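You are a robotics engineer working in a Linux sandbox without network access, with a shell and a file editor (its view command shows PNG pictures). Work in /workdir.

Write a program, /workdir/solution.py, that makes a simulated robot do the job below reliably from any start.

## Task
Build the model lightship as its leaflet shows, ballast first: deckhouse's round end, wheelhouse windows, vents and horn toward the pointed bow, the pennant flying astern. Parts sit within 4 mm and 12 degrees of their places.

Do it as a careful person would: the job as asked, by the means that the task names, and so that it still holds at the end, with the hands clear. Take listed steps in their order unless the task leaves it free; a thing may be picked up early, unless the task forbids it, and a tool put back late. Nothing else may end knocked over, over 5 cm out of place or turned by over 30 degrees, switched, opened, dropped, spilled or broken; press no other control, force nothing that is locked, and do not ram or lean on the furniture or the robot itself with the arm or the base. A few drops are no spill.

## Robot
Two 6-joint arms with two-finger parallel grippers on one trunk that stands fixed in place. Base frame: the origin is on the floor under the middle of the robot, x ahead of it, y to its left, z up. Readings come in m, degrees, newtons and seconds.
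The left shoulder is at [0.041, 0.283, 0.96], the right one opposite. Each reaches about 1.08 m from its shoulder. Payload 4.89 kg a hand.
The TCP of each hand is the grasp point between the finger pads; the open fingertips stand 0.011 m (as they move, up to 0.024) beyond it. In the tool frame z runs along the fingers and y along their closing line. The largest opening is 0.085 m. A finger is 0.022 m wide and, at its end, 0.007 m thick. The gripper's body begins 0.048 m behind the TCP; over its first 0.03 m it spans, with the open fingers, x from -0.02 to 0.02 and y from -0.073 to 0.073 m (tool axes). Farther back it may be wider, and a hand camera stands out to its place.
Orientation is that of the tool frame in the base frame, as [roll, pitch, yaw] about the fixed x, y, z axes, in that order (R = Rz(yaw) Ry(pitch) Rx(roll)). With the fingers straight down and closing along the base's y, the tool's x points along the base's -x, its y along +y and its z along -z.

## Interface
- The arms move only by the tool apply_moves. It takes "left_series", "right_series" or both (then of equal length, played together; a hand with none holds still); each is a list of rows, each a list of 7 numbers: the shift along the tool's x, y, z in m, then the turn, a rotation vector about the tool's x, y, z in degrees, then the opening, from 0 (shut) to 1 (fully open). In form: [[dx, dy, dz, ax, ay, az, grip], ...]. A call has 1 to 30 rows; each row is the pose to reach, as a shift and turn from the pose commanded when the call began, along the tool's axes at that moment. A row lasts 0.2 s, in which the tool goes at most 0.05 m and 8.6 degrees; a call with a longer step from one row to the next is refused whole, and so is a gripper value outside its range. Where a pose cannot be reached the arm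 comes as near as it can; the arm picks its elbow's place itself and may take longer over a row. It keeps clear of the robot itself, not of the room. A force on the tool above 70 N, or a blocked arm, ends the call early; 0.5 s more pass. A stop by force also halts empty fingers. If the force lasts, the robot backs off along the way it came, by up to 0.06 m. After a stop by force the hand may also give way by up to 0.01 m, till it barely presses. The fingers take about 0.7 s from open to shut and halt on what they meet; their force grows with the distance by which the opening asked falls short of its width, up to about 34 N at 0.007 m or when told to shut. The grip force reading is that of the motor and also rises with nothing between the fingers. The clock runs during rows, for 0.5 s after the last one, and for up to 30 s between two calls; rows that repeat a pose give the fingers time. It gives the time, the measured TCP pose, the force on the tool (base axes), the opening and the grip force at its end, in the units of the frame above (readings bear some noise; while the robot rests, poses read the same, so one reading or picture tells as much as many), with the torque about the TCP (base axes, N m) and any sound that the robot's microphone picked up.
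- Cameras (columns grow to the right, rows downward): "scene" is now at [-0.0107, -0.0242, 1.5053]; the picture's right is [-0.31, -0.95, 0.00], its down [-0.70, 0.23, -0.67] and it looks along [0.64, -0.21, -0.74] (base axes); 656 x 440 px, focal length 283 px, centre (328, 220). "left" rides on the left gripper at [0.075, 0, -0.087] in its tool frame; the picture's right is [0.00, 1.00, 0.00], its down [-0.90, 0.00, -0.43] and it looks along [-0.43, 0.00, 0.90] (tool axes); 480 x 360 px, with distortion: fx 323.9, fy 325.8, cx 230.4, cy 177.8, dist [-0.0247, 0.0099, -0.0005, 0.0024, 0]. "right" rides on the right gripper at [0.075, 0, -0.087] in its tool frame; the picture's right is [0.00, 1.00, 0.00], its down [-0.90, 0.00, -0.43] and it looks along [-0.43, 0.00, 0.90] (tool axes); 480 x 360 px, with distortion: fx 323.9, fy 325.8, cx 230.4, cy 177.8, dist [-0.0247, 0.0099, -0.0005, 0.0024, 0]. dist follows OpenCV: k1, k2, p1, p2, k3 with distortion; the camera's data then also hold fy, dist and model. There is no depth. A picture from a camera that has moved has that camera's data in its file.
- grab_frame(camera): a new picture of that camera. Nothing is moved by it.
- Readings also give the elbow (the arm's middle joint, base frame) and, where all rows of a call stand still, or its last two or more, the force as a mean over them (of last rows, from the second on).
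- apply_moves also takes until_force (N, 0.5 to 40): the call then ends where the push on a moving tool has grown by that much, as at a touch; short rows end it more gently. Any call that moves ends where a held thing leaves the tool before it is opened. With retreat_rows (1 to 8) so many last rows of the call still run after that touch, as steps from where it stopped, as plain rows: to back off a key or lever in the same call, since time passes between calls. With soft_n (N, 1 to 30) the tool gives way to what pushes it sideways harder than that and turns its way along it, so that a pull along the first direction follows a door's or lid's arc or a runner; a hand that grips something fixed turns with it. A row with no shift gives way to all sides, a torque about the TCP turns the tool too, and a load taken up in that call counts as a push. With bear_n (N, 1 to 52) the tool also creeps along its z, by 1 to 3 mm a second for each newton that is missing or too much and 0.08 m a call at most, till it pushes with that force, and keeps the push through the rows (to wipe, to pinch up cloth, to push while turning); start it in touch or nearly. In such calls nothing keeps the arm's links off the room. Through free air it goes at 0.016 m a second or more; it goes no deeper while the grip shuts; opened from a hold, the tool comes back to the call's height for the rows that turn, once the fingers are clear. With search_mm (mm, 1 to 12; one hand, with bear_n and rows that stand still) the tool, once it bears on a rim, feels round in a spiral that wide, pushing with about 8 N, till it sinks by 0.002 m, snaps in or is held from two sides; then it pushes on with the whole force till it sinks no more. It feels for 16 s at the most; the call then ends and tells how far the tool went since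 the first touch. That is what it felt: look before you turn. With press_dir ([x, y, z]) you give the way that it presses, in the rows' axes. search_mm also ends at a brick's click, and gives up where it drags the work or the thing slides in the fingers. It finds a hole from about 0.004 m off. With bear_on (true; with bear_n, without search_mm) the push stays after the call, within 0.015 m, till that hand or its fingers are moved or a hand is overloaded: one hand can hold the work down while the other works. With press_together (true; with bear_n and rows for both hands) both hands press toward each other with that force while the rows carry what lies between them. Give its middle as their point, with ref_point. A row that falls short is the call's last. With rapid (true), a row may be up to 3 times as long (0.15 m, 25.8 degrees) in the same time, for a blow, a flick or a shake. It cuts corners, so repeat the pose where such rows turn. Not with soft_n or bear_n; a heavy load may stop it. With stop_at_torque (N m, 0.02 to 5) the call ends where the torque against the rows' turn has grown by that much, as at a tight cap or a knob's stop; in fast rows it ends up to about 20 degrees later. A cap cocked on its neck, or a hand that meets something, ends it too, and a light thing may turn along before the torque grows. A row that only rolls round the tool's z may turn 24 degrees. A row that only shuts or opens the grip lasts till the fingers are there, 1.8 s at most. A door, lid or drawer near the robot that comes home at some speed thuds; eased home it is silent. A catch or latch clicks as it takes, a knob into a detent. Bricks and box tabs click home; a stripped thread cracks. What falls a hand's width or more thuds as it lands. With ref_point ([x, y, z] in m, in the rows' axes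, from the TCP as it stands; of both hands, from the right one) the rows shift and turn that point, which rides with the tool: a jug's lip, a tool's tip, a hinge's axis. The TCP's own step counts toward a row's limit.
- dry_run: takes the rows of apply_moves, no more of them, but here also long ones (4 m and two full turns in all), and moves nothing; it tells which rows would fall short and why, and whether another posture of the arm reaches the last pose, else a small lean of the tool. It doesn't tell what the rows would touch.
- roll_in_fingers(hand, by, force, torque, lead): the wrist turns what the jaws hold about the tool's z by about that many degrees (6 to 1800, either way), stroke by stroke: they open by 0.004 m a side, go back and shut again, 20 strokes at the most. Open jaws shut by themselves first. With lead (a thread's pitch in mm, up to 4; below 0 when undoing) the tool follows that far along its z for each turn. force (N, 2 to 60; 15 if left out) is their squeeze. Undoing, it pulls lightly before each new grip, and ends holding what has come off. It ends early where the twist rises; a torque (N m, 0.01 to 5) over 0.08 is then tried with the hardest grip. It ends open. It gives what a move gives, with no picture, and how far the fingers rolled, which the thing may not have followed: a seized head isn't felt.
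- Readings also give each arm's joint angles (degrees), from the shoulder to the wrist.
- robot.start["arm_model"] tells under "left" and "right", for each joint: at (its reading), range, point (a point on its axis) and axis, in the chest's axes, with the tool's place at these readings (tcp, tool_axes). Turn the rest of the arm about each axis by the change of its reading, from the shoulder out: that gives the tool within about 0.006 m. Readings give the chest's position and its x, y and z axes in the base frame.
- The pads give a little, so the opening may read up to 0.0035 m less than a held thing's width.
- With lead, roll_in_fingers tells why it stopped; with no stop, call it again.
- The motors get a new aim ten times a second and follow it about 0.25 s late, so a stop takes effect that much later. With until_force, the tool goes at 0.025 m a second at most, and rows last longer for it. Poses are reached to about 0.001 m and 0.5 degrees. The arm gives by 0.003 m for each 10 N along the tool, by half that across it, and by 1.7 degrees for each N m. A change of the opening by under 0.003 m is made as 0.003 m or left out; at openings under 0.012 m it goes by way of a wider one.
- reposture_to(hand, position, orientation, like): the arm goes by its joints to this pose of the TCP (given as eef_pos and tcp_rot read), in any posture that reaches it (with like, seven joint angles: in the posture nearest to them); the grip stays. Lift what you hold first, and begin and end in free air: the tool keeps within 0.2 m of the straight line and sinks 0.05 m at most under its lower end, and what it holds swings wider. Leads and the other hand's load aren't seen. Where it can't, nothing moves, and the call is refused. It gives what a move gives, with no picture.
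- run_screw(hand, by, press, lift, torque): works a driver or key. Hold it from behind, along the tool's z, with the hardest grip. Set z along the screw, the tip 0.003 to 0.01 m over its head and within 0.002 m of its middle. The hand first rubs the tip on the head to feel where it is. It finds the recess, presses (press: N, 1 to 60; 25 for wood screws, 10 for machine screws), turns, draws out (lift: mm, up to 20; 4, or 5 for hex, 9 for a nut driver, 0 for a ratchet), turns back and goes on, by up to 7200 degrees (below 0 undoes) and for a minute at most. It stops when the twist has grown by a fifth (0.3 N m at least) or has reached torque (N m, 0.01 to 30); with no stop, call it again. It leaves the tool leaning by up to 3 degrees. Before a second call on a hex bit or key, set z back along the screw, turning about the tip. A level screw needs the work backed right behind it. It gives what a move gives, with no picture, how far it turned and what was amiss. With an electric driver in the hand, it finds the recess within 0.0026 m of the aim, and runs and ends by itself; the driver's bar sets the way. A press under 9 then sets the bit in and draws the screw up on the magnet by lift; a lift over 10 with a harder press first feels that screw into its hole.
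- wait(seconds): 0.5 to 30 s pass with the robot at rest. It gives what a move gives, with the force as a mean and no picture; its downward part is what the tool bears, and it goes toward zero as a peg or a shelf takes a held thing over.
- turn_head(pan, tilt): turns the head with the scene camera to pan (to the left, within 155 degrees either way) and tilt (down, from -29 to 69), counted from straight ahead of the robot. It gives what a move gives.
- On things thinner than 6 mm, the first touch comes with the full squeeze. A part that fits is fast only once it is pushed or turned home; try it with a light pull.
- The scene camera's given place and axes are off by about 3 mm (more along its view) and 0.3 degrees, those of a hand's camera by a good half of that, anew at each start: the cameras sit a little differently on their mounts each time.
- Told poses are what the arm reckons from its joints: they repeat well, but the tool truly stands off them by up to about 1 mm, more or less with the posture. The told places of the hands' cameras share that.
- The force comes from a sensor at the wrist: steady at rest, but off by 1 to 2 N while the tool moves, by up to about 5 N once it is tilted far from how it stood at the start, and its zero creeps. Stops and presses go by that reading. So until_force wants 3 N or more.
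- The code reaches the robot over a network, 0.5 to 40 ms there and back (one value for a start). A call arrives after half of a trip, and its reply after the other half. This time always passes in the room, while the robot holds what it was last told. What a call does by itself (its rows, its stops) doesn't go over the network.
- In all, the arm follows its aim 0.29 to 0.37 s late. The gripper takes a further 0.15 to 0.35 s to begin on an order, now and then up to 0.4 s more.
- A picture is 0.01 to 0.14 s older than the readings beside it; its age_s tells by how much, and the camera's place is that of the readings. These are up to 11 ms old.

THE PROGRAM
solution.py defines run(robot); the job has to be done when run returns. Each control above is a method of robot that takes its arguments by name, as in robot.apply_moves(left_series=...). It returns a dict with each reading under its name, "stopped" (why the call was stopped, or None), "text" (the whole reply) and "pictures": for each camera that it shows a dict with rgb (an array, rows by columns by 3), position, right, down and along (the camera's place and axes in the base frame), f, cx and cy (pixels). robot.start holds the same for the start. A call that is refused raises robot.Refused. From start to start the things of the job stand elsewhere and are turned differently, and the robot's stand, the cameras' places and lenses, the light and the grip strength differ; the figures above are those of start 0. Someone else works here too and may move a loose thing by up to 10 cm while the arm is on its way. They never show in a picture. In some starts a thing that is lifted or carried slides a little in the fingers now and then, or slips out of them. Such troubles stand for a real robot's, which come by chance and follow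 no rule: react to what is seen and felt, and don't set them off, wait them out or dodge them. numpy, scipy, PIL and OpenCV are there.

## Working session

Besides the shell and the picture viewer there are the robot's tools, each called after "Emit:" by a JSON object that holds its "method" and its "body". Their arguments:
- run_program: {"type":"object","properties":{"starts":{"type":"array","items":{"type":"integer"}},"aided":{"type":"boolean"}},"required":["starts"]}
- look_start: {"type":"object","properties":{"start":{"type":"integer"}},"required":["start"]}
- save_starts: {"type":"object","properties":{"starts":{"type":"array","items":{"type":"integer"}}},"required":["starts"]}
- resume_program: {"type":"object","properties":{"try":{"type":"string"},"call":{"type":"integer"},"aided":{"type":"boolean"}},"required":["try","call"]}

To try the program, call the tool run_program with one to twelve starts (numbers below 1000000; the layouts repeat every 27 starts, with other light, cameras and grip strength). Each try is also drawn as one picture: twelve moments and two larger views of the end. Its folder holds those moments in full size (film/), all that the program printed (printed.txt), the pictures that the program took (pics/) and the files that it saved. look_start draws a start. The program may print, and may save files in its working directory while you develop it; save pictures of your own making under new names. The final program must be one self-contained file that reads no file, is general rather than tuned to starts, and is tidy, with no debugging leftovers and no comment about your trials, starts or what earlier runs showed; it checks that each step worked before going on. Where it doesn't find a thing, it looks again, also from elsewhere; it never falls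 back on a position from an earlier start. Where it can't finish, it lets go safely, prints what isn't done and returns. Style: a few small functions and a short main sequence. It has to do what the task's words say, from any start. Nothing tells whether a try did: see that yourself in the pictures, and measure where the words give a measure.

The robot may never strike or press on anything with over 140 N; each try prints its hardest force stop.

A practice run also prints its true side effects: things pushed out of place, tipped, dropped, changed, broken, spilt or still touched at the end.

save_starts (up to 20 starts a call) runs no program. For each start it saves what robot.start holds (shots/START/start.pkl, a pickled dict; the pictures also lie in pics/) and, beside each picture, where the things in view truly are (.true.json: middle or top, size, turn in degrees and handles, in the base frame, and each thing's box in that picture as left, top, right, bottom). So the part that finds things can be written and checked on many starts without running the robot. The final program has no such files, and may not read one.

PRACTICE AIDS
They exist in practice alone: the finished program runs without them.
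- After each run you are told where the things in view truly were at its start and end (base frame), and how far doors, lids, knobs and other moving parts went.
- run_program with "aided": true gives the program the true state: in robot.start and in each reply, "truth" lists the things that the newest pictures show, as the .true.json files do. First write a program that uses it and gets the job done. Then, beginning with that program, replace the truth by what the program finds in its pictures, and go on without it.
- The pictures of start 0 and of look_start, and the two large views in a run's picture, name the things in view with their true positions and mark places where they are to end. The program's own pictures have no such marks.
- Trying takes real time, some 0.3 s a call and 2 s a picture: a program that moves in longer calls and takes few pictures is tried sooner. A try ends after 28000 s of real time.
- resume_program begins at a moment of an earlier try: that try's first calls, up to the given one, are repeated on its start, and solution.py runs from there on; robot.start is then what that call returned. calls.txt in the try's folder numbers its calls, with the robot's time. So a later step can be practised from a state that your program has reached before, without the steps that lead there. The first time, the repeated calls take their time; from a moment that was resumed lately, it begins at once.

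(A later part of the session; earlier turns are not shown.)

Emit:
{"method": "run_program", "body": {"starts": [139,140,117,125,130,134], "aided": true}}

```text
start 139: the program ran to its end; ended at 550 s after 309 calls; force stops 0; side effects: none; picture: runs/014_start139/film.png
truly, at the start (base frame, m): ballast block middle [0.581, 0.323, 0.762], turned -25.0 degrees; deckhouse middle [0.847, -0.344, 0.761], turned -85.0 degrees; blue pennant middle [0.586, 0.121, 0.777], turned 116.0 degrees; skylight middle [0.619, 0.223, 0.762], turned -179.0 degrees; mast middle [0.652, 0.34, 0.814], turned -85.0 degrees; lifeboat middle [0.624, 0.022, 0.762], turned 112.0 degrees; cowl vent middle [0.705, -0.002, 0.77], turned -180.0 degrees; ship funnel middle [0.786, -0.414, 0.782], turned 13.0 degrees; cowl vent middle [0.663, -0.38, 0.753], turned -84.0 degrees; wheelhouse middle [0.945, -0.356, 0.77], turned 46.0 degrees; mast middle [0.712, -0.407, 0.815], turned -85.0 degrees; fog horn middle [0.652, -0.27, 0.756], turned 5.0 degrees; windlass middle [0.601, -0.12, 0.758], turned 80.0 degrees; masthead lantern middle [0.881, 0.321, 0.764], turned 30.0 degrees; masthead lantern middle [0.694, 0.269, 0.764], turned 108.0 degrees; lightship hull middle [0.801, -0.019, 0.791], turned -85.0 degrees
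truly, at the end (base frame, m): deckhouse middle [0.801, -0.018, 0.841], turned -87.0 degrees; blue pennant middle [0.586, 0.121, 0.777], turned 116.0 degrees; skylight middle [0.619, 0.223, 0.762], turned -179.0 degrees; mast middle [0.653, 0.34, 0.814], turned -85.0 degrees; lifeboat middle [0.665, 0.02, 0.754], turned 77.0 degrees; cowl vent middle [0.8, 0.004, 0.868], turned -88.0 degrees; ship funnel middle [0.786, -0.414, 0.782], turned 13.0 degrees; windlass middle [0.601, -0.12, 0.758], turned 80.0 degrees; masthead lantern middle [0.881, 0.321, 0.764], turned 30.0 degrees; masthead lantern middle [0.694, 0.269, 0.764], turned 108.0 degrees; lightship hull middle [0.801, -0.019, 0.791], turned -85.0 degrees; lightship project board middle [0.861, -0.014, 0.753], turned -85.0 degrees; lightship leaflet middle [1.016, -0.002, 0.879], turned -86.0 degrees; gift box right side middle [0.763, 0.01, 0.422], turned to 0.0 degrees (shut 90.0, open 0.0); gift box right front ear middle [0.754, 0.117, 0.422], turned to -0.0 degrees (shut 90.0, open 0.0)
truly, parts that move: gift box right side turns from 90 (shut) to 0 (open) degrees: 0 at the start, 0 to 0 on the way, 0 at the end; gift box right front ear turns from 90 (shut) to 0 (open) degrees: -0 at the start, -0 to -0 on the way, -0 at the end
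lifeboat: the right arm stopped short: stopped in row 4 (right hand): the held thing left the tool; the commanded pose is now the measured one
lifeboat: there is no way to grasp it
lifeboat: there is no way to grasp it
lifeboat: there is no way to grasp it
lifeboat: there is no way to grasp it
lifeboat: there is no way to grasp it
lifeboat: there is no way to grasp it
lifeboat: there is no way to grasp it
too many mishaps

start 140: the program ran to its end; ended at 935 s after 546 calls; force stops 0; side effects: none; picture: runs/014_start140/film.png
truly, at the start (base frame, m): ballast block middle [0.866, 0.367, 0.762], turned -62.0 degrees; deckhouse middle [0.779, -0.303, 0.761], turned 121.0 degrees; blue pennant middle [0.674, 0.386, 0.783], turned -91.0 degrees; skylight middle [0.5, 0.443, 0.756], turned 113.0 degrees; mast middle [0.593, 0.443, 0.814], turned -84.0 degrees; lifeboat middle [0.649, 0.298, 0.754], turned -72.0 degrees; cowl vent middle [0.556, 0.073, 0.77], turned -19.0 degrees; ship funnel middle [0.735, -0.188, 0.782], turned 110.0 degrees; cowl vent middle [0.532, 0.128, 0.764], turned -74.0 degrees; wheelhouse middle [0.872, -0.249, 0.77], turned 143.0 degrees; mast middle [0.669, -0.303, 0.815], turned -84.0 degrees; fog horn middle [0.791, -0.158, 0.756], turned 60.0 degrees; windlass middle [0.627, -0.187, 0.764], turned -10.0 degrees; masthead lantern middle [0.864, 0.461, 0.764], turned -52.0 degrees; masthead lantern middle [0.529, 0.342, 0.764], turned 65.0 degrees; lightship hull middle [0.75, 0.087, 0.791], turned -84.0 degrees
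truly, at the end (base frame, m): deckhouse middle [0.751, 0.087, 0.841], turned -84.0 degrees; blue pennant middle [0.73, 0.286, 0.851], turned -85.0 degrees; skylight middle [0.736, 0.234, 0.83], turned 96.0 degrees; mast middle [0.739, 0.194, 0.874], turned -104.0 degrees; lifeboat middle [0.745, 0.145, 0.86], turned -84.0 degrees; cowl vent middle [0.754, 0.058, 0.868], turned -84.0 degrees; ship funnel middle [0.752, 0.083, 0.88], turned 133.0 degrees; cowl vent middle [0.749, 0.109, 0.868], turned -84.0 degrees; wheelhouse middle [0.757, 0.025, 0.868], turned -84.0 degrees; mast middle [0.761, -0.021, 0.874], turned -57.0 degrees; fog horn middle [0.757, 0.019, 0.9], turned -84.0 degrees; windlass middle [0.765, -0.067, 0.833], turned -84.0 degrees; masthead lantern middle [0.739, 0.194, 0.947], turned -73.0 degrees; masthead lantern middle [0.761, -0.021, 0.947], turned 42.0 degrees
pennant: the left arm stopped short: stopped in row 7 (left hand): the held thing left the tool; the commanded pose is now the measured one
The lightship is built.

start 117: the program ran to its end; ended at 931 s after 522 calls; force stops 0; side effects: none; picture: runs/014_start117/film.png
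truly, at the start (base frame, m): ballast block middle [0.882, 0.204, 0.762], turned 179.0 degrees; deckhouse middle [0.859, -0.4, 0.761], turned 43.0 degrees; blue pennant middle [0.87, 0.252, 0.783], turned -100.0 degrees; skylight middle [0.596, 0.128, 0.762], turned 20.0 degrees; mast middle [0.666, 0.277, 0.814], turned -91.0 degrees; lifeboat middle [0.688, -0.073, 0.762], turned -104.0 degrees; cowl vent middle [0.592, -0.014, 0.77], turned 37.0 degrees; ship funnel middle [0.579, -0.161, 0.782], turned 76.0 degrees; cowl vent middle [0.593, -0.239, 0.77], turned 177.0 degrees; wheelhouse middle [0.594, -0.292, 0.77], turned 121.0 degrees; mast middle [0.646, -0.473, 0.815], turned -91.0 degrees; fog horn middle [0.562, -0.393, 0.75], turned -9.0 degrees; windlass middle [0.68, -0.2, 0.764], turned 1.0 degrees; masthead lantern middle [0.573, 0.23, 0.758], turned -156.0 degrees; masthead lantern middle [0.57, 0.34, 0.752], turned 50.0 degrees; lightship hull middle [0.776, -0.096, 0.791], turned -91.0 degrees
truly, at the end (base frame, m): deckhouse middle [0.777, -0.096, 0.841], turned -91.0 degrees; blue pennant middle [0.781, 0.104, 0.851], turned -92.0 degrees; skylight middle [0.78, 0.052, 0.83], turned 89.0 degrees; mast middle [0.779, 0.013, 0.874], turned -104.0 degrees; lifeboat middle [0.778, -0.037, 0.86], turned -91.0 degrees; cowl vent middle [0.777, -0.074, 0.868], turned -90.0 degrees; ship funnel middle [0.777, -0.101, 0.88], turned 78.0 degrees; cowl vent middle [0.776, -0.125, 0.868], turned -91.0 degrees; wheelhouse middle [0.775, -0.158, 0.868], turned -91.0 degrees; mast middle [0.773, -0.204, 0.874], turned -77.0 degrees; fog horn middle [0.775, -0.163, 0.9], turned -91.0 degrees; windlass middle [0.772, -0.25, 0.833], turned 88.0 degrees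; masthead lantern middle [0.774, -0.204, 0.947], turned 175.0 degrees; masthead lantern middle [0.778, 0.013, 0.947], turned -114.0 degrees
The lightship is built.

start 125: the program ran to its end; ended at 961 s after 543 calls; force stops 0; side effects: none; picture: runs/014_start125/film.png
truly, at the start (base frame, m): ballast block middle [0.697, 0.254, 0.762], turned -167.0 degrees; deckhouse middle [0.798, -0.396, 0.761], turned -114.0 degrees; blue pennant middle [0.792, 0.24, 0.783], turned -163.0 degrees; skylight middle [0.576, 0.177, 0.762], turned -78.0 degrees; mast middle [0.631, 0.307, 0.814], turned -93.0 degrees; lifeboat middle [0.824, 0.077, 0.762], turned -119.0 degrees; cowl vent middle [0.81, 0.003, 0.77], turned 88.0 degrees; ship funnel middle [0.667, -0.343, 0.782], turned -150.0 degrees; cowl vent middle [0.513, -0.141, 0.764], turned -7.0 degrees; wheelhouse middle [0.553, -0.523, 0.759], turned -2.0 degrees; mast middle [0.589, -0.442, 0.815], turned -93.0 degrees; fog horn middle [0.558, -0.349, 0.753], turned 126.0 degrees; windlass middle [0.71, -0.422, 0.765], turned 129.0 degrees; masthead lantern middle [0.885, 0.218, 0.764], turned 9.0 degrees; masthead lantern middle [0.728, 0.171, 0.764], turned -91.0 degrees; lightship hull middle [0.73, -0.069, 0.791], turned -93.0 degrees
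truly, at the end (base frame, m): deckhouse middle [0.73, -0.07, 0.841], turned -93.0 degrees; blue pennant middle [0.742, 0.131, 0.851], turned -93.0 degrees; skylight middle [0.738, 0.078, 0.83], turned -93.0 degrees; mast middle [0.736, 0.039, 0.874], turned -108.0 degrees; lifeboat middle [0.733, -0.011, 0.86], turned 87.0 degrees; cowl vent middle [0.731, -0.048, 0.868], turned -93.0 degrees; ship funnel middle [0.73, -0.073, 0.88], turned -130.0 degrees; cowl vent middle [0.729, -0.098, 0.868], turned -94.0 degrees; wheelhouse middle [0.726, -0.132, 0.868], turned -95.0 degrees; mast middle [0.724, -0.177, 0.874], turned -69.0 degrees; fog horn middle [0.726, -0.137, 0.9], turned -95.0 degrees; windlass middle [0.721, -0.224, 0.833], turned 87.0 degrees; masthead lantern middle [0.736, 0.039, 0.947], turned -4.0 degrees; masthead lantern middle [0.723, -0.177, 0.947], turned 71.0 degrees
truly, parts that move: gift box right side turns from 90 (shut) to 0 (open) degrees: 0 at the start, 0 to 0 on the way, 0 at the end
deckhouse: the right arm stopped short: stopped in row 5 (right hand): the held thing left the tool; the commanded pose is now the measured one
The lightship is built.

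start 130: the program ran to its end; ended at 921 s after 513 calls; force stops 0; side effects: none; picture: runs/014_start130/film.png
truly, at the start (base frame, m): ballast block middle [0.554, 0.204, 0.76], turned -69.0 degrees; deckhouse middle [0.761, -0.482, 0.761], turned -29.0 degrees; blue pennant middle [0.91, 0.268, 0.783], turned -156.0 degrees; skylight middle [0.855, 0.232, 0.762], turned 78.0 degrees; mast middle [0.651, 0.307, 0.814], turned -93.0 degrees; lifeboat middle [0.578, 0.024, 0.762], turned -9.0 degrees; cowl vent middle [0.62, -0.083, 0.77], turned 113.0 degrees; ship funnel middle [0.551, -0.291, 0.757], turned 83.0 degrees; cowl vent middle [0.662, -0.205, 0.77], turned 94.0 degrees; wheelhouse middle [0.61, -0.496, 0.764], turned 135.0 degrees; mast middle [0.612, -0.442, 0.815], turned -93.0 degrees; fog horn middle [0.542, -0.197, 0.75], turned -15.0 degrees; windlass middle [0.562, -0.373, 0.764], turned -30.0 degrees; masthead lantern middle [0.701, 0.235, 0.764], turned 92.0 degrees; masthead lantern middle [0.811, 0.259, 0.764], turned 156.0 degrees; lightship hull middle [0.752, -0.069, 0.791], turned -93.0 degrees
truly, at the end (base frame, m): deckhouse middle [0.752, -0.069, 0.841], turned -93.0 degrees; skylight middle [0.855, 0.232, 0.762], turned 78.0 degrees; mast middle [0.651, 0.306, 0.814], turned -93.0 degrees; lifeboat middle [0.755, -0.01, 0.86], turned 87.0 degrees; cowl vent middle [0.753, -0.047, 0.868], turned -92.0 degrees; ship funnel middle [0.751, -0.072, 0.88], turned 103.0 degrees; cowl vent middle [0.75, -0.098, 0.868], turned -92.0 degrees; wheelhouse middle [0.749, -0.13, 0.868], turned -92.0 degrees; mast middle [0.612, -0.442, 0.815], turned -93.0 degrees; fog horn middle [0.748, -0.136, 0.9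], turned -92.0 degrees; windlass middle [0.562, -0.373, 0.764], turned -30.0 degrees; masthead lantern middle [0.701, 0.235, 0.764], turned 92.0 degrees; masthead lantern middle [0.811, 0.259, 0.764], turned 156.0 degrees
fog horn: the left arm stopped short: stopped in row 5 (left hand): the held thing left the tool; the commanded pose is now the measured one
pennant: it is not to be found
Not in place: pennant, windlass, skylight, mast, mast, lantern, lantern.

start 134: the program ran to its end; ended at 805 s after 470 calls; force stops 0; side effects: none; picture: runs/014_start134/film.png
truly, at the start (base frame, m): ballast block middle [0.762, 0.132, 0.762], turned 124.0 degrees; deckhouse middle [0.792, -0.576, 0.761], turned -99.0 degrees; blue pennant middle [0.641, 0.183, 0.783], turned -147.0 degrees; skylight middle [0.582, -0.174, 0.756], turned -113.0 degrees; mast middle [0.695, 0.217, 0.814], turned -93.0 degrees; lifeboat middle [0.684, 0.007, 0.77], turned -93.0 degrees; cowl vent middle [0.709, -0.159, 0.77], turned 169.0 degrees; ship funnel middle [0.738, -0.434, 0.782], turned -50.0 degrees; cowl vent middle [0.586, -0.327, 0.77], turned -15.0 degrees; wheelhouse middle [0.891, -0.488, 0.77], turned 71.0 degrees; mast middle [0.654, -0.532, 0.815], turned -93.0 degrees; fog horn middle [0.558, -0.468, 0.754], turned -161.0 degrees; windlass middle [0.626, -0.386, 0.764], turned -110.0 degrees; masthead lantern middle [0.644, 0.069, 0.764], turned 76.0 degrees; masthead lantern middle [0.574, -0.042, 0.752], turned -77.0 degrees; lightship hull middle [0.795, -0.16, 0.791], turned -93.0 degrees
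truly, at the end (base frame, m): deckhouse middle [0.795, -0.16, 0.841], turned -93.0 degrees; blue pennant middle [0.806, 0.04, 0.851], turned -93.0 degrees; skylight middle [0.803, -0.012, 0.83], turned -93.0 degrees; mast middle [0.801, -0.052, 0.874], turned -4.0 degrees; lifeboat middle [0.799, -0.101, 0.86], turned -93.0 degrees; cowl vent middle [0.796, -0.137, 0.868], turned -94.0 degrees; ship funnel middle [0.795, -0.164, 0.88], turned -39.0 degrees; cowl vent middle [0.794, -0.189, 0.868], turned -93.0 degrees; wheelhouse middle [0.791, -0.221, 0.868], turned -93.0 degrees; mast middle [0.789, -0.268, 0.874], turned -78.0 degrees; fog horn middle [0.79, -0.227, 0.9], turned -93.0 degrees; windlass middle [0.786, -0.314, 0.833], turned -93.0 degrees; masthead lantern middle [0.801, -0.052, 0.947], turned 52.0 degrees; masthead lantern middle [0.789, -0.268, 0.947], turned -101.0 degrees
The lightship is built.
```

```bash
cd /workdir && ls && wc -l src/*.py dev/*.py && cat build.sh && ls runs | tail -20
```

```text
build.sh
dev
pics
runs
shots
solution.py
src
start0
tab.py
    87 src/a_geometry.py
   144 src/b_shapes.py
   171 src/c_models.py
   122 src/d_vision.py
   157 src/e_search.py
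   156 src/f_bench.py
    49 src/g_kinematics.py
    65 src/h_hand.py
   173 src/i_plan.py
   184 src/j_arm.py
   273 src/k_job.py
    36 dev/collect.py
    16 dev/crops.py
    30 dev/data.py
    81 dev/debug.py
    52 dev/fitparts.py
    25 dev/handfit.py
    22 dev/inhand.py
    16 dev/kin.py
    67 dev/lib.py
    10 dev/mont.py
    15 dev/moves.py
    33 dev/mv.py
    28 dev/ortho.py
    24 dev/palette.py
    12 dev/pics.py
    38 dev/plantest.py
    37 dev/pmodels.py
    33 dev/rec.py
    18 dev/refit.py
     8 dev/showhand.py
     4 dev/sub.py
  2186 total
#!/bin/bash
# ./build.sh [debug]
cd /workdir; cat src/*.py > solution.py; [ -n "$1" ] && cat dev/$1.py >> solution.py; python3 -c "import solution" && echo built
009_start2
010_start0
010_start4
010_start5
010_start6
011_start3
012_start3
012_start7
013_start108
013_start109
013_start110
013_start111
013_start112
013_start113
014_start117
014_start125
014_start130
014_start134
014_start139
014_start140
```

```bash
cd /workdir && cat src/a_geometry.py src/b_shapes.py src/c_models.py
```

```text
"""Builds the model lightship from its kit, in the order of the leaflet.

Every part is described by a few convex solids. These models are fitted to the hand
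cameras' pictures (colours to find a part, edges to measure it) and also serve to
choose grasps and paths that keep the hand clear of everything else.
"""
from contextlib import suppress
from copy import copy
from dataclasses import dataclass
from functools import cache, cached_property
from itertools import islice, product

import cv2
import numpy as np
from scipy.spatial import ConvexHull
from scipy.spatial.transform import Rotation

MM = 0.001
UP = np.array([0.0, 0.0, 1.0])


# ---------------------------------------------------------------- poses (4 x 4 matrices)

def shift(x=0.0, y=0.0, z=0.0):
    pose = np.eye(4)
    pose[:3, 3] = x, y, z
    return pose


def turn(axes, degrees):
    """Rotation about fixed axes, in the order given."""
    pose = np.eye(4)
    pose[:3, :3] = Rotation.from_euler(axes, degrees, degrees=True).as_matrix()
    return pose


def tipped(up):
    """The least turn that points the given direction up."""
    around = heading(up)
    return turn('zyz', (-around, -angle(up, UP), around))


def nudged(pose, step, pivot):
    """The pose shifted by step[:3] and turned by the rotation vector step[3:] about a pivot."""
    change = np.eye(4)
    change[:3, :3] = Rotation.from_rotvec(step[3:]).as_matrix()
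    change[:3, 3] = pivot + step[:3] - change[:3, :3] @ pivot
    return change @ pose


def between(a, b, share):
    """The pose at a share of the straight way from a to b."""
    return nudged(a, share * np.append(b[:3, 3] - a[:3, 3], rotation_vector(b @ inverse(a))), a[:3, 3])


def inverse(pose):
    return np.linalg.inv(pose)


def moved(pose, points):
    return points @ pose[:3, :3].T + pose[:3, 3]


def rotation_vector(pose):
    return Rotation.from_matrix(pose[..., :3, :3]).as_rotvec()


def length(vectors):
    return np.linalg.norm(vectors, axis=-1)


def unit(vectors):
    return vectors / np.maximum(length(vectors), 1e-12)[..., None]


def angle(a, b):
    return np.degrees(np.arccos(np.clip(np.sum(unit(a) * unit(b), -1), -1, 1)))


def heading(vector):
    return np.degrees(np.arctan2(vector[1], vector[0]))


def grid(*axes):
    return np.stack(np.meshgrid(*axes), -1).reshape(-1, len(axes))


# ---------------------------------------------------------------- shapes (given in mm)

# Colours relative to the mat's, as logarithms of green, red/green and blue/green:
# their means, their spreads and the correlations between them.
PALETTE = {
    'mat': ((-0.01, 0.00, 0.00), (0.17, 0.020, 0.021), (-0.42, 0.41, -0.34)),
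    'shade': ((-0.45, 0.025, -0.04), (0.15, 0.025, 0.033), (-0.20, 0.10, -0.60)),
    'wood': ((0.09, 0.23, -0.25), (0.17, 0.038, 0.037), (-0.43, 0.26, -0.60)),
    'white': ((0.34, 0.01, 0.10), (0.19, 0.025, 0.026), (-0.18, 0.52, -0.37)),
    'black': ((-0.81, 0.01, 0.09), (0.35, 0.043, 0.101), (-0.13, 0.19, -0.67)),
    'grey': ((-0.39, -0.02, 0.15), (0.20, 0.024, 0.040), (0.00, 0.61, -0.12)),
    'brass': ((-0.20, 0.24, -0.56), (0.34, 0.082, 0.188), (-0.53, 0.52, -0.86)),
    'yellow': ((0.11, 0.27, -0.67), (0.19, 0.029, 0.112), (-0.44, -0.04, -0.61)),
    'orange': ((-0.19, 0.59, -0.37), (0.24, 0.096, 0.140), (-0.46, 0.42, -0.91)),
    'red': ((-0.51, 0.71, 0.01), (0.39, 0.292, 0.047), (-0.89, 0.77, -0.75)),
    'brown': ((-0.56, 0.25, -0.06), (0.25, 0.069, 0.086), (-0.66, 0.68, -0.79)),
    'blue': ((-0.24, -0.19, 0.49), (0.17, 0.151, 0.155), (0.34, -0.46, -0.89)),
    'green': ((-0.21, -0.22, 0.02), (0.14, 0.048, 0.034), (0.54, 0.66, 0.72)),
    'pane': ((-0.76, -0.03, 0.14), (0.36, 0.118, 0.103), (0.13, -0.27, -0.77)),
    'hole': ((-1.06, 0.11, -0.15), (0.41, 0.147, 0.162), (-0.58, 0.57, -0.78)),
    'lens': ((0.05, 0.13, -0.41), (0.29, 0.022, 0.085), (-0.22, -0.12, -0.51)),
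    'peg': ((-0.16, 0.26, -0.26), (0.33, 0.050, 0.083), (-0.33, 0.30, -0.84)),
    'cloth': ((-0.19, -0.35, 0.48), (0.12, 0.025, 0.021), (-0.10, 0.27, -0.49)),
    'floor': ((-0.43, 0.36, -0.27), (0.18, 0.036, 0.065), (-0.48, -0.03, -0.18)),
}
MATERIALS = (*PALETTE, 'table', 'other')


def box(material, x, y, z):
    """A solid is its material and its corner points. A single number is a half width."""
    spans = [(-s, s) if np.isscalar(s) else s for s in (x, y, z)]
    return material, np.array(list(product(*spans)), float)


def prism(material, outline, *levels):
    """The outline repeated at (scale, z) levels."""
    return material, np.array([(s * x, s * y, z) for s, z in levels for x, y in outline], float)


def lathe(material, *levels, sides=20):
    """A round solid about z, from (radius, z) levels."""
    around = (np.arange(sides) + 0.5) * 2 * np.pi / sides
    return prism(material, 1.006 * np.column_stack([np.cos(around), np.sin(around)]), *levels)


def put(solid, x=0.0, y=0.0, z=0.0, turned=np.eye(4)):
    return solid[0], moved(shift(x, y, z) @ turned, solid[1])


def peg(x, y, depth, material='peg'):
    outline = list(product((-x, x), (-y, y)))
    return prism(material, outline, (1, 0), (1, 1.5 - depth), (1 - 1 / min(x, y), -depth))


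def socket(x, z, long, wide=None, y=0.0):
    """The dark mouth of a square socket, or of a round one if no width is given."""
    if wide is None:
        return put(lathe('hole', (long / 2, -0.5), (long / 2, 0.05)), x, y, z)
    return put(box('hole', long / 2, wide / 2, (-0.5, 0.05)), x, y, z)


class Shape:
    """A union of convex solids, with points along its edges (in m)."""

    def __init__(self, solids, spacing=1.5):
        hulls = [ConvexHull(points * MM) for _, points in solids]
        planes = [h.equations[np.unique(h.equations.round(5), axis=0, return_index=True)[1]] for h in hulls]
        self.planes = np.vstack(planes).astype(np.float32)
        self.first_plane = np.cumsum([0] + [len(p) for p in planes[:-1]])
        self.materials = np.array([MATERIALS.index(name) for name, _ in solids])
        self.corners = np.vstack([h.points[h.vertices] for h in hulls])
        self.low, self.high = self.corners.min(0), self.corners.max(0)
        self.middle, self.radius = (self.low + self.high) / 2, length(self.high - self.low) / 2
        self.centre_of_mass = np.average([h.min_bound + h.max_bound for h in hulls], 0, [h.volume for h in hulls]) / 2
        samples = [sample for h in hulls for sample in edge_samples(h, spacing * MM)]
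        self.edge, self.tangent, self.sides, self.weight = map(np.array, zip(*samples))
        points = np.vstack([self.corners, self.edge])
        self.skin = points[np.unique(np.floor(points / (2 * spacing * MM)), axis=0, return_index=True)[1]]

    @cached_property
    def areas(self):
        """How much of each material shows from an average direction."""
        steps, step = np.linspace(-self.radius, self.radius, 30, retstep=True)
        shown = np.array([self.cast(self.middle + axes[2], unit(grid(steps, steps, [-1]) @ axes))[1]
                          for axes in Rotation.random(20, 0).as_matrix()])
        return np.bincount(shown[shown >= 0]) * step ** 2 / len(shown)

    def distance(self, points):
        """A lower bound on each point's distance from the shape; negative inside it."""
        heights = points.astype(np.float32) @ self.planes[:, :3].T + self.planes[:, 3]
        return np.maximum.reduceat(heights, self.first_plane, 1).min(1)

    def cast(self, origin, rays):
        """Distance and material of what each ray meets first (inf and -1 for nothing)."""
        slope = rays.astype(np.float32) @ self.planes[:, :3].T + np.float32(1e-12)
        reach = -(self.planes[:, :3] @ origin.astype(np.float32) + self.planes[:, 3]) / slope
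        enter = np.maximum.reduceat(np.where(slope < 0, reach, -np.inf), self.first_plane, 1)
        leave = np.minimum.reduceat(np.where(slope > 0, reach, np.inf), self.first_plane, 1)
        enter[(enter > leave) | (enter < 0)] = np.inf
        distance = enter.min(1)
        return distance, np.where(distance < np.inf, self.materials[enter.argmin(1)], -1)

    def outline(self, eye):
        """The edges that show from the eye: points, tangents and weights."""
        facing = np.einsum('ijk,ik->ij', self.sides, eye - self.edge) > 0
        sharp = np.sum(self.sides[:, 0] * self.sides[:, 1], 1) < 0.75
        chosen = (facing[:, 0] != facing[:, 1]) | (facing[:, 0] & sharp)
        points, tangents, weights = self.edge[chosen], self.tangent[chosen], self.weight[chosen]
        rays, distance = unit(points - eye), length(points - eye)
        aside = np.cross(rays, tangents)
        (near_a, a), (near_b, b) = (self.cast(eye, unit(points + s * unit(aside) - eye))
                                    for s in (0.3 * MM, -0.3 * MM))
        near, far = np.minimum(near_a, near_b) - distance, np.maximum(near_a, near_b) - distance
        shows = (far > -MM) & (-6 * MM < near) & (near < 2.5 * MM)
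        crease = facing[chosen].all(1) | (far > 3 * MM)
        weights = weights * length(aside) * shows * np.where(a != b, 1, 0.25 * crease)
        keep = weights > 0
        return points[keep], tangents[keep], weights[keep]


def edge_samples(hull, spacing):
    for facet, corner in np.ndindex(hull.neighbors.shape):
        normals = hull.equations[[facet, hull.neighbors[facet, corner]], :3]
        if facet < hull.neighbors[facet, corner] and normals[0] @ normals[1] < 0.9999:
            start, end = hull.points[np.delete(hull.simplices[facet], corner)]
            size = length(end - start) / spacing
            for share in (np.arange(np.ceil(size)) + 0.5) / np.ceil(size):
                yield start + share * (end - start), unit(end - start), normals, size / np.ceil(size)


def cast(eye, rays, things):
    """Distance and material of what the rays meet first among things, given as (shape, pose)."""
    distance, material = np.full(len(rays), np.inf), np.full(len(rays), -1)
    for shape, pose in things:
        origin, local = (eye - pose[:3, 3]) @ pose[:3, :3], rays @ pose[:3, :3] + 1e-12
        low, high = (shape.low - origin) / local, (shape.high - origin) / local
        near = np.flatnonzero(np.minimum(low, high).max(1) < np.maximum(low, high).min(1))
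        if len(near):
            met, what = shape.cast(origin, local[near])
            first = met < distance[near]
            distance[near[first]], material[near[first]] = met[first], what[first]
    return distance, material


# ---------------------------------------------------------------- the kit
# A part's origin is the middle of the face that it sits on; +x points to the bow.
# The board, with the hull and the leaflet on it, has its origin on the mat under the hull.

FORWARD, ACROSS = turn('y', 90), turn('x', 90)
MAT_THICKNESS, RACK_TOP, RACK_LINE, DECK = 6, 20, -120, 80


def mirrored(points):
    return [(x, side * y) for x, y in points for side in (1, -1)]


def lifeboat_ring(long, wide, z):
    return [(long * x, side * wide * (1 - abs(x) ** 2.37), z) for x in np.linspace(-1, 1, 9) for side in (1, -1)]


@dataclass(eq=False)
class Kind:
    """A sort of part.

    grips: where it can be held, as (centre, closing axis, width); axis 'r' is any across z.
    symmetry: how many turns about z look alike (0 for a round part).
    depth: how far it goes into its seat.
    rolls: whether it can roll between the pads, so that its peg should stay in sight.
    """
    name: str
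    solids: list
    grips: list
    symmetry: int
    depth: float
    rolls: bool = False

    @cached_property
    def shape(self):
        return Shape(self.solids)

    @cached_property
    def rests(self):
        """The turns in which it can lie on a level top, upright first."""
        hull, turns = ConvexHull(self.shape.corners), [np.eye(4)]
        heights = -hull.equations @ np.append(self.shape.centre_of_mass, 1)
        for up, height in sorted(zip(-hull.equations[:, :3], heights), key=lambda rest: rest[1]):
            if (hull.equations @ np.append(self.shape.centre_of_mass - height * up, 1)).max() < 0.3 * MM:
                up = np.array([np.hypot(*up[:2]), 0, up[2]]) if self.symmetry == 0 else up
                twins = [up, up * (-1, -1, 1)][:self.symmetry or 1]
                if min(angle(twin, known[2, :3]) for twin in twins for known in turns) > 22:
                    turns.append(tipped(up))
        return turns


BALLAST = Kind('ballast', [
    ('grey', np.array([(x, y, z) for inset, z in ((1.5, 0), (0, 1.5), (0, 30.5), (1.5, 32))
                       for x, y in mirrored([(inset - 30, 13 - inset), (30 - inset, 13 - inset)])]))],
    [((0, 0, 31), 'y', 26), ((0, 0, 31), 'x', 60), ((0, 0, 16), 'y', 26), ((0, 0, 16), 'x', 60), ((0, 0, 16), 'z', 32)],
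    2, 20)

HOUSE_OUTLINE = mirrored([(-85, 25), (68, 25), (79, 19), (85, 7.7)])
DECKHOUSE = Kind('deckhouse', [
    prism('white', HOUSE_OUTLINE, (1, 0), (1, 28.1)), prism('green', HOUSE_OUTLINE, (1, 28.1), (1, 30)),
    socket(62, 30, 14.3, 14.3), socket(29, 30, 8.3, 8.3), socket(4, 30, 12), socket(-22, 30, 8.3, 8.3),
    socket(-59, 30, 16.3, 8.3), box('brown', (-15.5, -4.5), 25.1, (2, 24)), box('hole', 30.2, 13.2, (-0.05, 0.5)),
    *(put(lathe('pane', (3, -25.1), (3, 25.1), sides=8), x, 0, 19, ACROSS) for x in (-70, -50, -30, 10, 30, 50))],
    [((x, 0, 20), 'y', 50) for x in (0, -25, 25, -50, 50)], 1, 12)

VENT = Kind('cowl vent', [
    peg(4, 4, 11.7), lathe('white', (7, 0), (6.55, 1.8)), lathe('white', (6.55, 1), (6.55, 28.3)),
    put(lathe('white', (8.9, 7), (8.2, 0.5), (6.3, -4.9), (2.5, -7.5)), 0, 0, 28.3, FORWARD),
    put(lathe('red', (7.6, 6), (7.6, 7.1)), 0, 0, 28.3, FORWARD)],
    [((0, 0, 28.3), 'x', 14.6), ((4, 0, 28.3), 'y', 17.8), ((0, 0, 10), 'r', 13.2), ((2, 0, 12.8), 'z', 48.7)], 1, 11.5)

LIFEBOAT = Kind('lifeboat', [
    peg(8, 4, 12), box('brown', 12.8, 6.8, (0, 3.9)),
    ('white', np.array(lifeboat_ring(24.4, 10.4, 15) + lifeboat_ring(21.8, 8.3, 6) + [(19.5, 0, 3.4), (-19.5, 0, 3.4)])),
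    ('orange', np.array(lifeboat_ring(24.4, 10.4, 15) + [(20.3, 0, 19.6), (-20.3, 0, 19.6)]))],
    [((0, 0, 14), 'y', 20.8), ((0, 0, 14), 'x', 48.8), ((0, 0, 3.8), 'z', 31.6)], 2, 12, rolls=True)

FUNNEL = Kind('funnel', [
    lathe('peg', (5.9, 0), (5.9, -10.3), (4.9, -11.8)), lathe('yellow', (11.3, 0), (11.3, 1.4), (10.4, 3.4)),
    lathe('yellow', (10.4, 1), (10.4, 45.7)), lathe('black', (10.4, 45.7), (11.2, 60))],
    [((0, 0, 55), 'r', 22.5), ((0, 0, 28), 'r', 21)], 0, 12)

WHEELHOUSE = Kind('wheelhouse', [
    peg(7, 7, 12.4), box('white', 15.8, 17.7, (0, 24.8)), box('brown', 18, 20, (24.8, 35.2)),
    socket(0, 35.2, 8.3, 8.3), box('brown', (-15.9, 0), 5.6, (0.4, 21.8)),
    *(box('pane', (0, 15.9), (y - 4, y + 4), (12, 21.3)) for y in (-10.5, 0, 10.5)),
    *(box('pane', (x - 4, x + 4), 17.8, (12, 21.3)) for x in (8, -2))],
    [((0, 0, 30), 'y', 40), ((0, 0, 30), 'x', 36), ((0, 0, 12), 'y', 35.6), ((0, 0, 12), 'x', 31.8),
     ((0, 0, 11.4), 'z', 47.6)], 1, 12)

HORN = Kind('fog horn', [
    peg(4, 4, 8.9, 'brass'), box('brass', 5.7, 5.7, (0, 11.6)),
    *(put(solid, 0, 0, 16.2, FORWARD) for solid in (
        lathe('brass', (4.2, -8.1), (4.2, 6.2)), lathe('brass', (4.2, 6.2), (5, 13)),
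        lathe('brass', (5, 13), (8.8, 20.1)), lathe('black', (8.2, 19.6), (8.2, 20.2))))],
    [((0, 0, 8), 'y', 11.8), *(((6, y, 16.2), 'x', 28.3) for y in (0, 2.5, -2.5)),
     *(((0, y, 5), 'x', 11.8) for y in (2.5, -2.5)), ((19, 0, 16.2), 'z', 17.6), ((0, 0, 6), 'z', 29.8)], 1, 9)

PENNANT = Kind('pennant', [
    peg(4, 4, 11.7), box('white', 5.9, 5.9, (0, 15.7)), lathe('peg', (2, 15.7), (2, 62.4), sides=10),
    lathe('brass', (1, 60.6), (2.4, 62), (2.4, 64), (1, 65.4), sides=10),
    ('blue', np.array([(x, y, z) for x, z in ((-2, 41.8), (-2, 59.9), (-34, 49.6)) for y in (-0.6, 0.6)]))],
    [((0, 0, 11), 'y', 11.8), ((0, 0, 11), 'x', 11.8)], 1, 12)

WINDLASS = Kind('windlass', [
    peg(6, 6, 12), box('black', 10.7, 12.7, (0, 3.5)),
    box('black', 7.7, (9, 11.7), (3.5, 24.3)), box('black', 7.7, (-11.7, -9), (3.5, 24.3)),
    *(put(solid, 0, 0, 16.7, ACROSS) for solid in (
        lathe('brass', (5.8, -9), (5.8, 9)), lathe('green', (8.4, 4.9), (8.4, 7.1)),
        lathe('green', (8.4, -7.1), (8.4, -4.9))))],
    [((0, 0, 17), 'y', 23.8), ((0, 0, 16.7), 'x', 16.9), ((0, 0, 2), 'x', 21.6), ((0, 0, 6.5), 'z', 37.1)], 2, 12)

SKYLIGHT = Kind('skylight', [
    peg(6, 6, 12), box('brown', 15.8, 13.8, (0, 12)),
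    ('brown', np.array([(x, y, z) for x in (-16.7, 16.7) for y, z in ((-14.6, 12), (14.6, 12), (0, 19.6))])),
    *(('pane', np.array([(a * x, b * y, 19.6 - 0.52 * y + t) for x, y, t in product((2.5, 13.5), (3.2, 12.2), (-0.5, 0.3))]))
      for a, b in product((1, -1), (1, -1)))],
    [((0, 0, 17), 'x', 33.6), ((0, 0, 12), 'y', 29.6), ((0, 0, 3.8), 'z', 31.6)], 2, 12)

MAST = Kind('mast', [
    lathe('peg', (5, 0), (5, -15.5), (4, -17)), lathe('brass', (6.6, 0), (6.6, 3.9)),
    lathe('yellow', (5.8, 3.9), (5.5, 100.7)), lathe('brass', (7.9, 100.7), (7.9, 103.8)),
    lathe('peg', (4, 103.8), (4, 114), (3, 115.5))],
    [((0, 0, 102), 'r', 15.8), ((0, 0, 70), 'r', 11.4)], 0, 17)

LANTERN = Kind('lantern', [
    lathe('black', (11.5, 0), (11.5, 14)), lathe('lens', (10.7, 14), (10.7, 25.6)),
    lathe('black', (12, 25.6), (12, 26.9), (4, 32.8)), lathe('black', (4, 32.8), (2, 37), sides=10)],
    [((0, 0, 24), 'r', 24), ((0, 0, 8), 'r', 23), ((0, 0, 18.5), 'z', 37)], 0, 11.5)

# The leaflet's steps: (kind, the step that it sits on or None for the hull, x and z of its seat there).
STEPS = [(BALLAST, None, 0, DECK - 20), (DECKHOUSE, None, 0, DECK),
         (VENT, 1, 29, 30), (VENT, 1, -22, 30), (LIFEBOAT, 1, -59, 30),
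         (FUNNEL, 1, 4, 30), (WHEELHOUSE, 1, 62, 30), (HORN, 6, 0, 35.2),
         (PENNANT, None, -186, DECK), (WINDLASS, None, 155, DECK), (SKYLIGHT, None, -148, DECK),
         (MAST, None, 108, DECK), (MAST, None, -108, DECK), (LANTERN, 11, 0, 103.8), (LANTERN, 12, 0, 103.8)]

# The racks' sockets: x, length, width (None if round), and the kinds that stand in them.
RACK_SOCKETS = [(-370, 10, None, [MAST]), (380, 10, None, [MAST]), (325, 12, None, [FUNNEL]),
                (268, 14.2, 14.2, [WHEELHOUSE]), (-160, 16.2, 8.2, [LIFEBOAT]),
                *((x, 12.2, 12.2, [SKYLIGHT, WINDLASS]) for x in (-237, 140)),
                *((x, 8.2, 8.2, [VENT, HORN, PENNANT]) for x in (-300, -90, 80, 200))]

STERN = [(-133, 46.5, 82), (-163, 41, 84), (-184, 33, 85), (-199, 23, 86), (-207, 12, 86), (-210, 0, 86)]
BOW = [(130, 42, 83), (155, 33, 86), (183, 19, 89), (210, 0, 91)]
DECK_OUTLINE = mirrored([point[:2] for point in STERN + BOW] + [(-100, 48), (70, 48), (105, 46)])


def rim(start, end, side):
    return 'white', np.array([(x - inset * np.sign(x), side * (y - inset), z) for x, y, top in (start, end)
                              for inset in (0, 2.5) for z in (DECK, top)])


DECK_SOCKETS = [socket(-186, DECK, 8.2, 8.2), socket(-148, DECK, 12.2, 12.2), socket(-108, DECK, 10),
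                socket(0, DECK, 60.3, 26.3), socket(108, DECK, 10), socket(155, DECK, 12.2, 12.2)]
RACKS = [box('wood', span, (RACK_LINE - 14, RACK_LINE + 14), (0, RACK_TOP)) for span in ((-390.5, -70), (60, 400.5))]
RACKS += [socket(x, RACK_TOP, long, wide, RACK_LINE) for x, long, wide, _ in RACK_SOCKETS]
MAT = box('mat', 420, (-200, 320), (-MAT_THICKNESS, 0))
HULL = [prism('wood', DECK_OUTLINE, (0.99, DECK - 1), (0.99, DECK)), box('black', 133, 50, (0, 12)),
        box('black', 110, 25, (12, 40)),
        ('red', np.array([(a * x, b * y, z) for a, b, z in ((1, 1.02, DECK - 1), (0.95, 0.98, 50), (0.85, 0.5, 28))
                          for x, y in DECK_OUTLINE])),
        *(rim(*pair, side) for end in (STERN, BOW) for pair in zip(end, end[1:]) for side in (1, -1))]
LEAFLET = 'other', np.array([(x, y, z) for x in (-211, 211) for y, z in ((122.5, 0), (267, 291), (272, 291), (300, 0))])

TABLE = box('table', 1000, 1000, (-50, -MAT_THICKNESS))

BOARD_PIECES = [Shape([TABLE], 100), Shape([MAT], 4), Shape(RACKS, 2), Shape(HULL + DECK_SOCKETS, 2), Shape([LEAFLET], 4)]
LANDMARKS = Shape(DECK_SOCKETS + RACKS + [MAT])
WHOLE_BOARD = Shape(HULL + RACKS + [MAT], 6)
```

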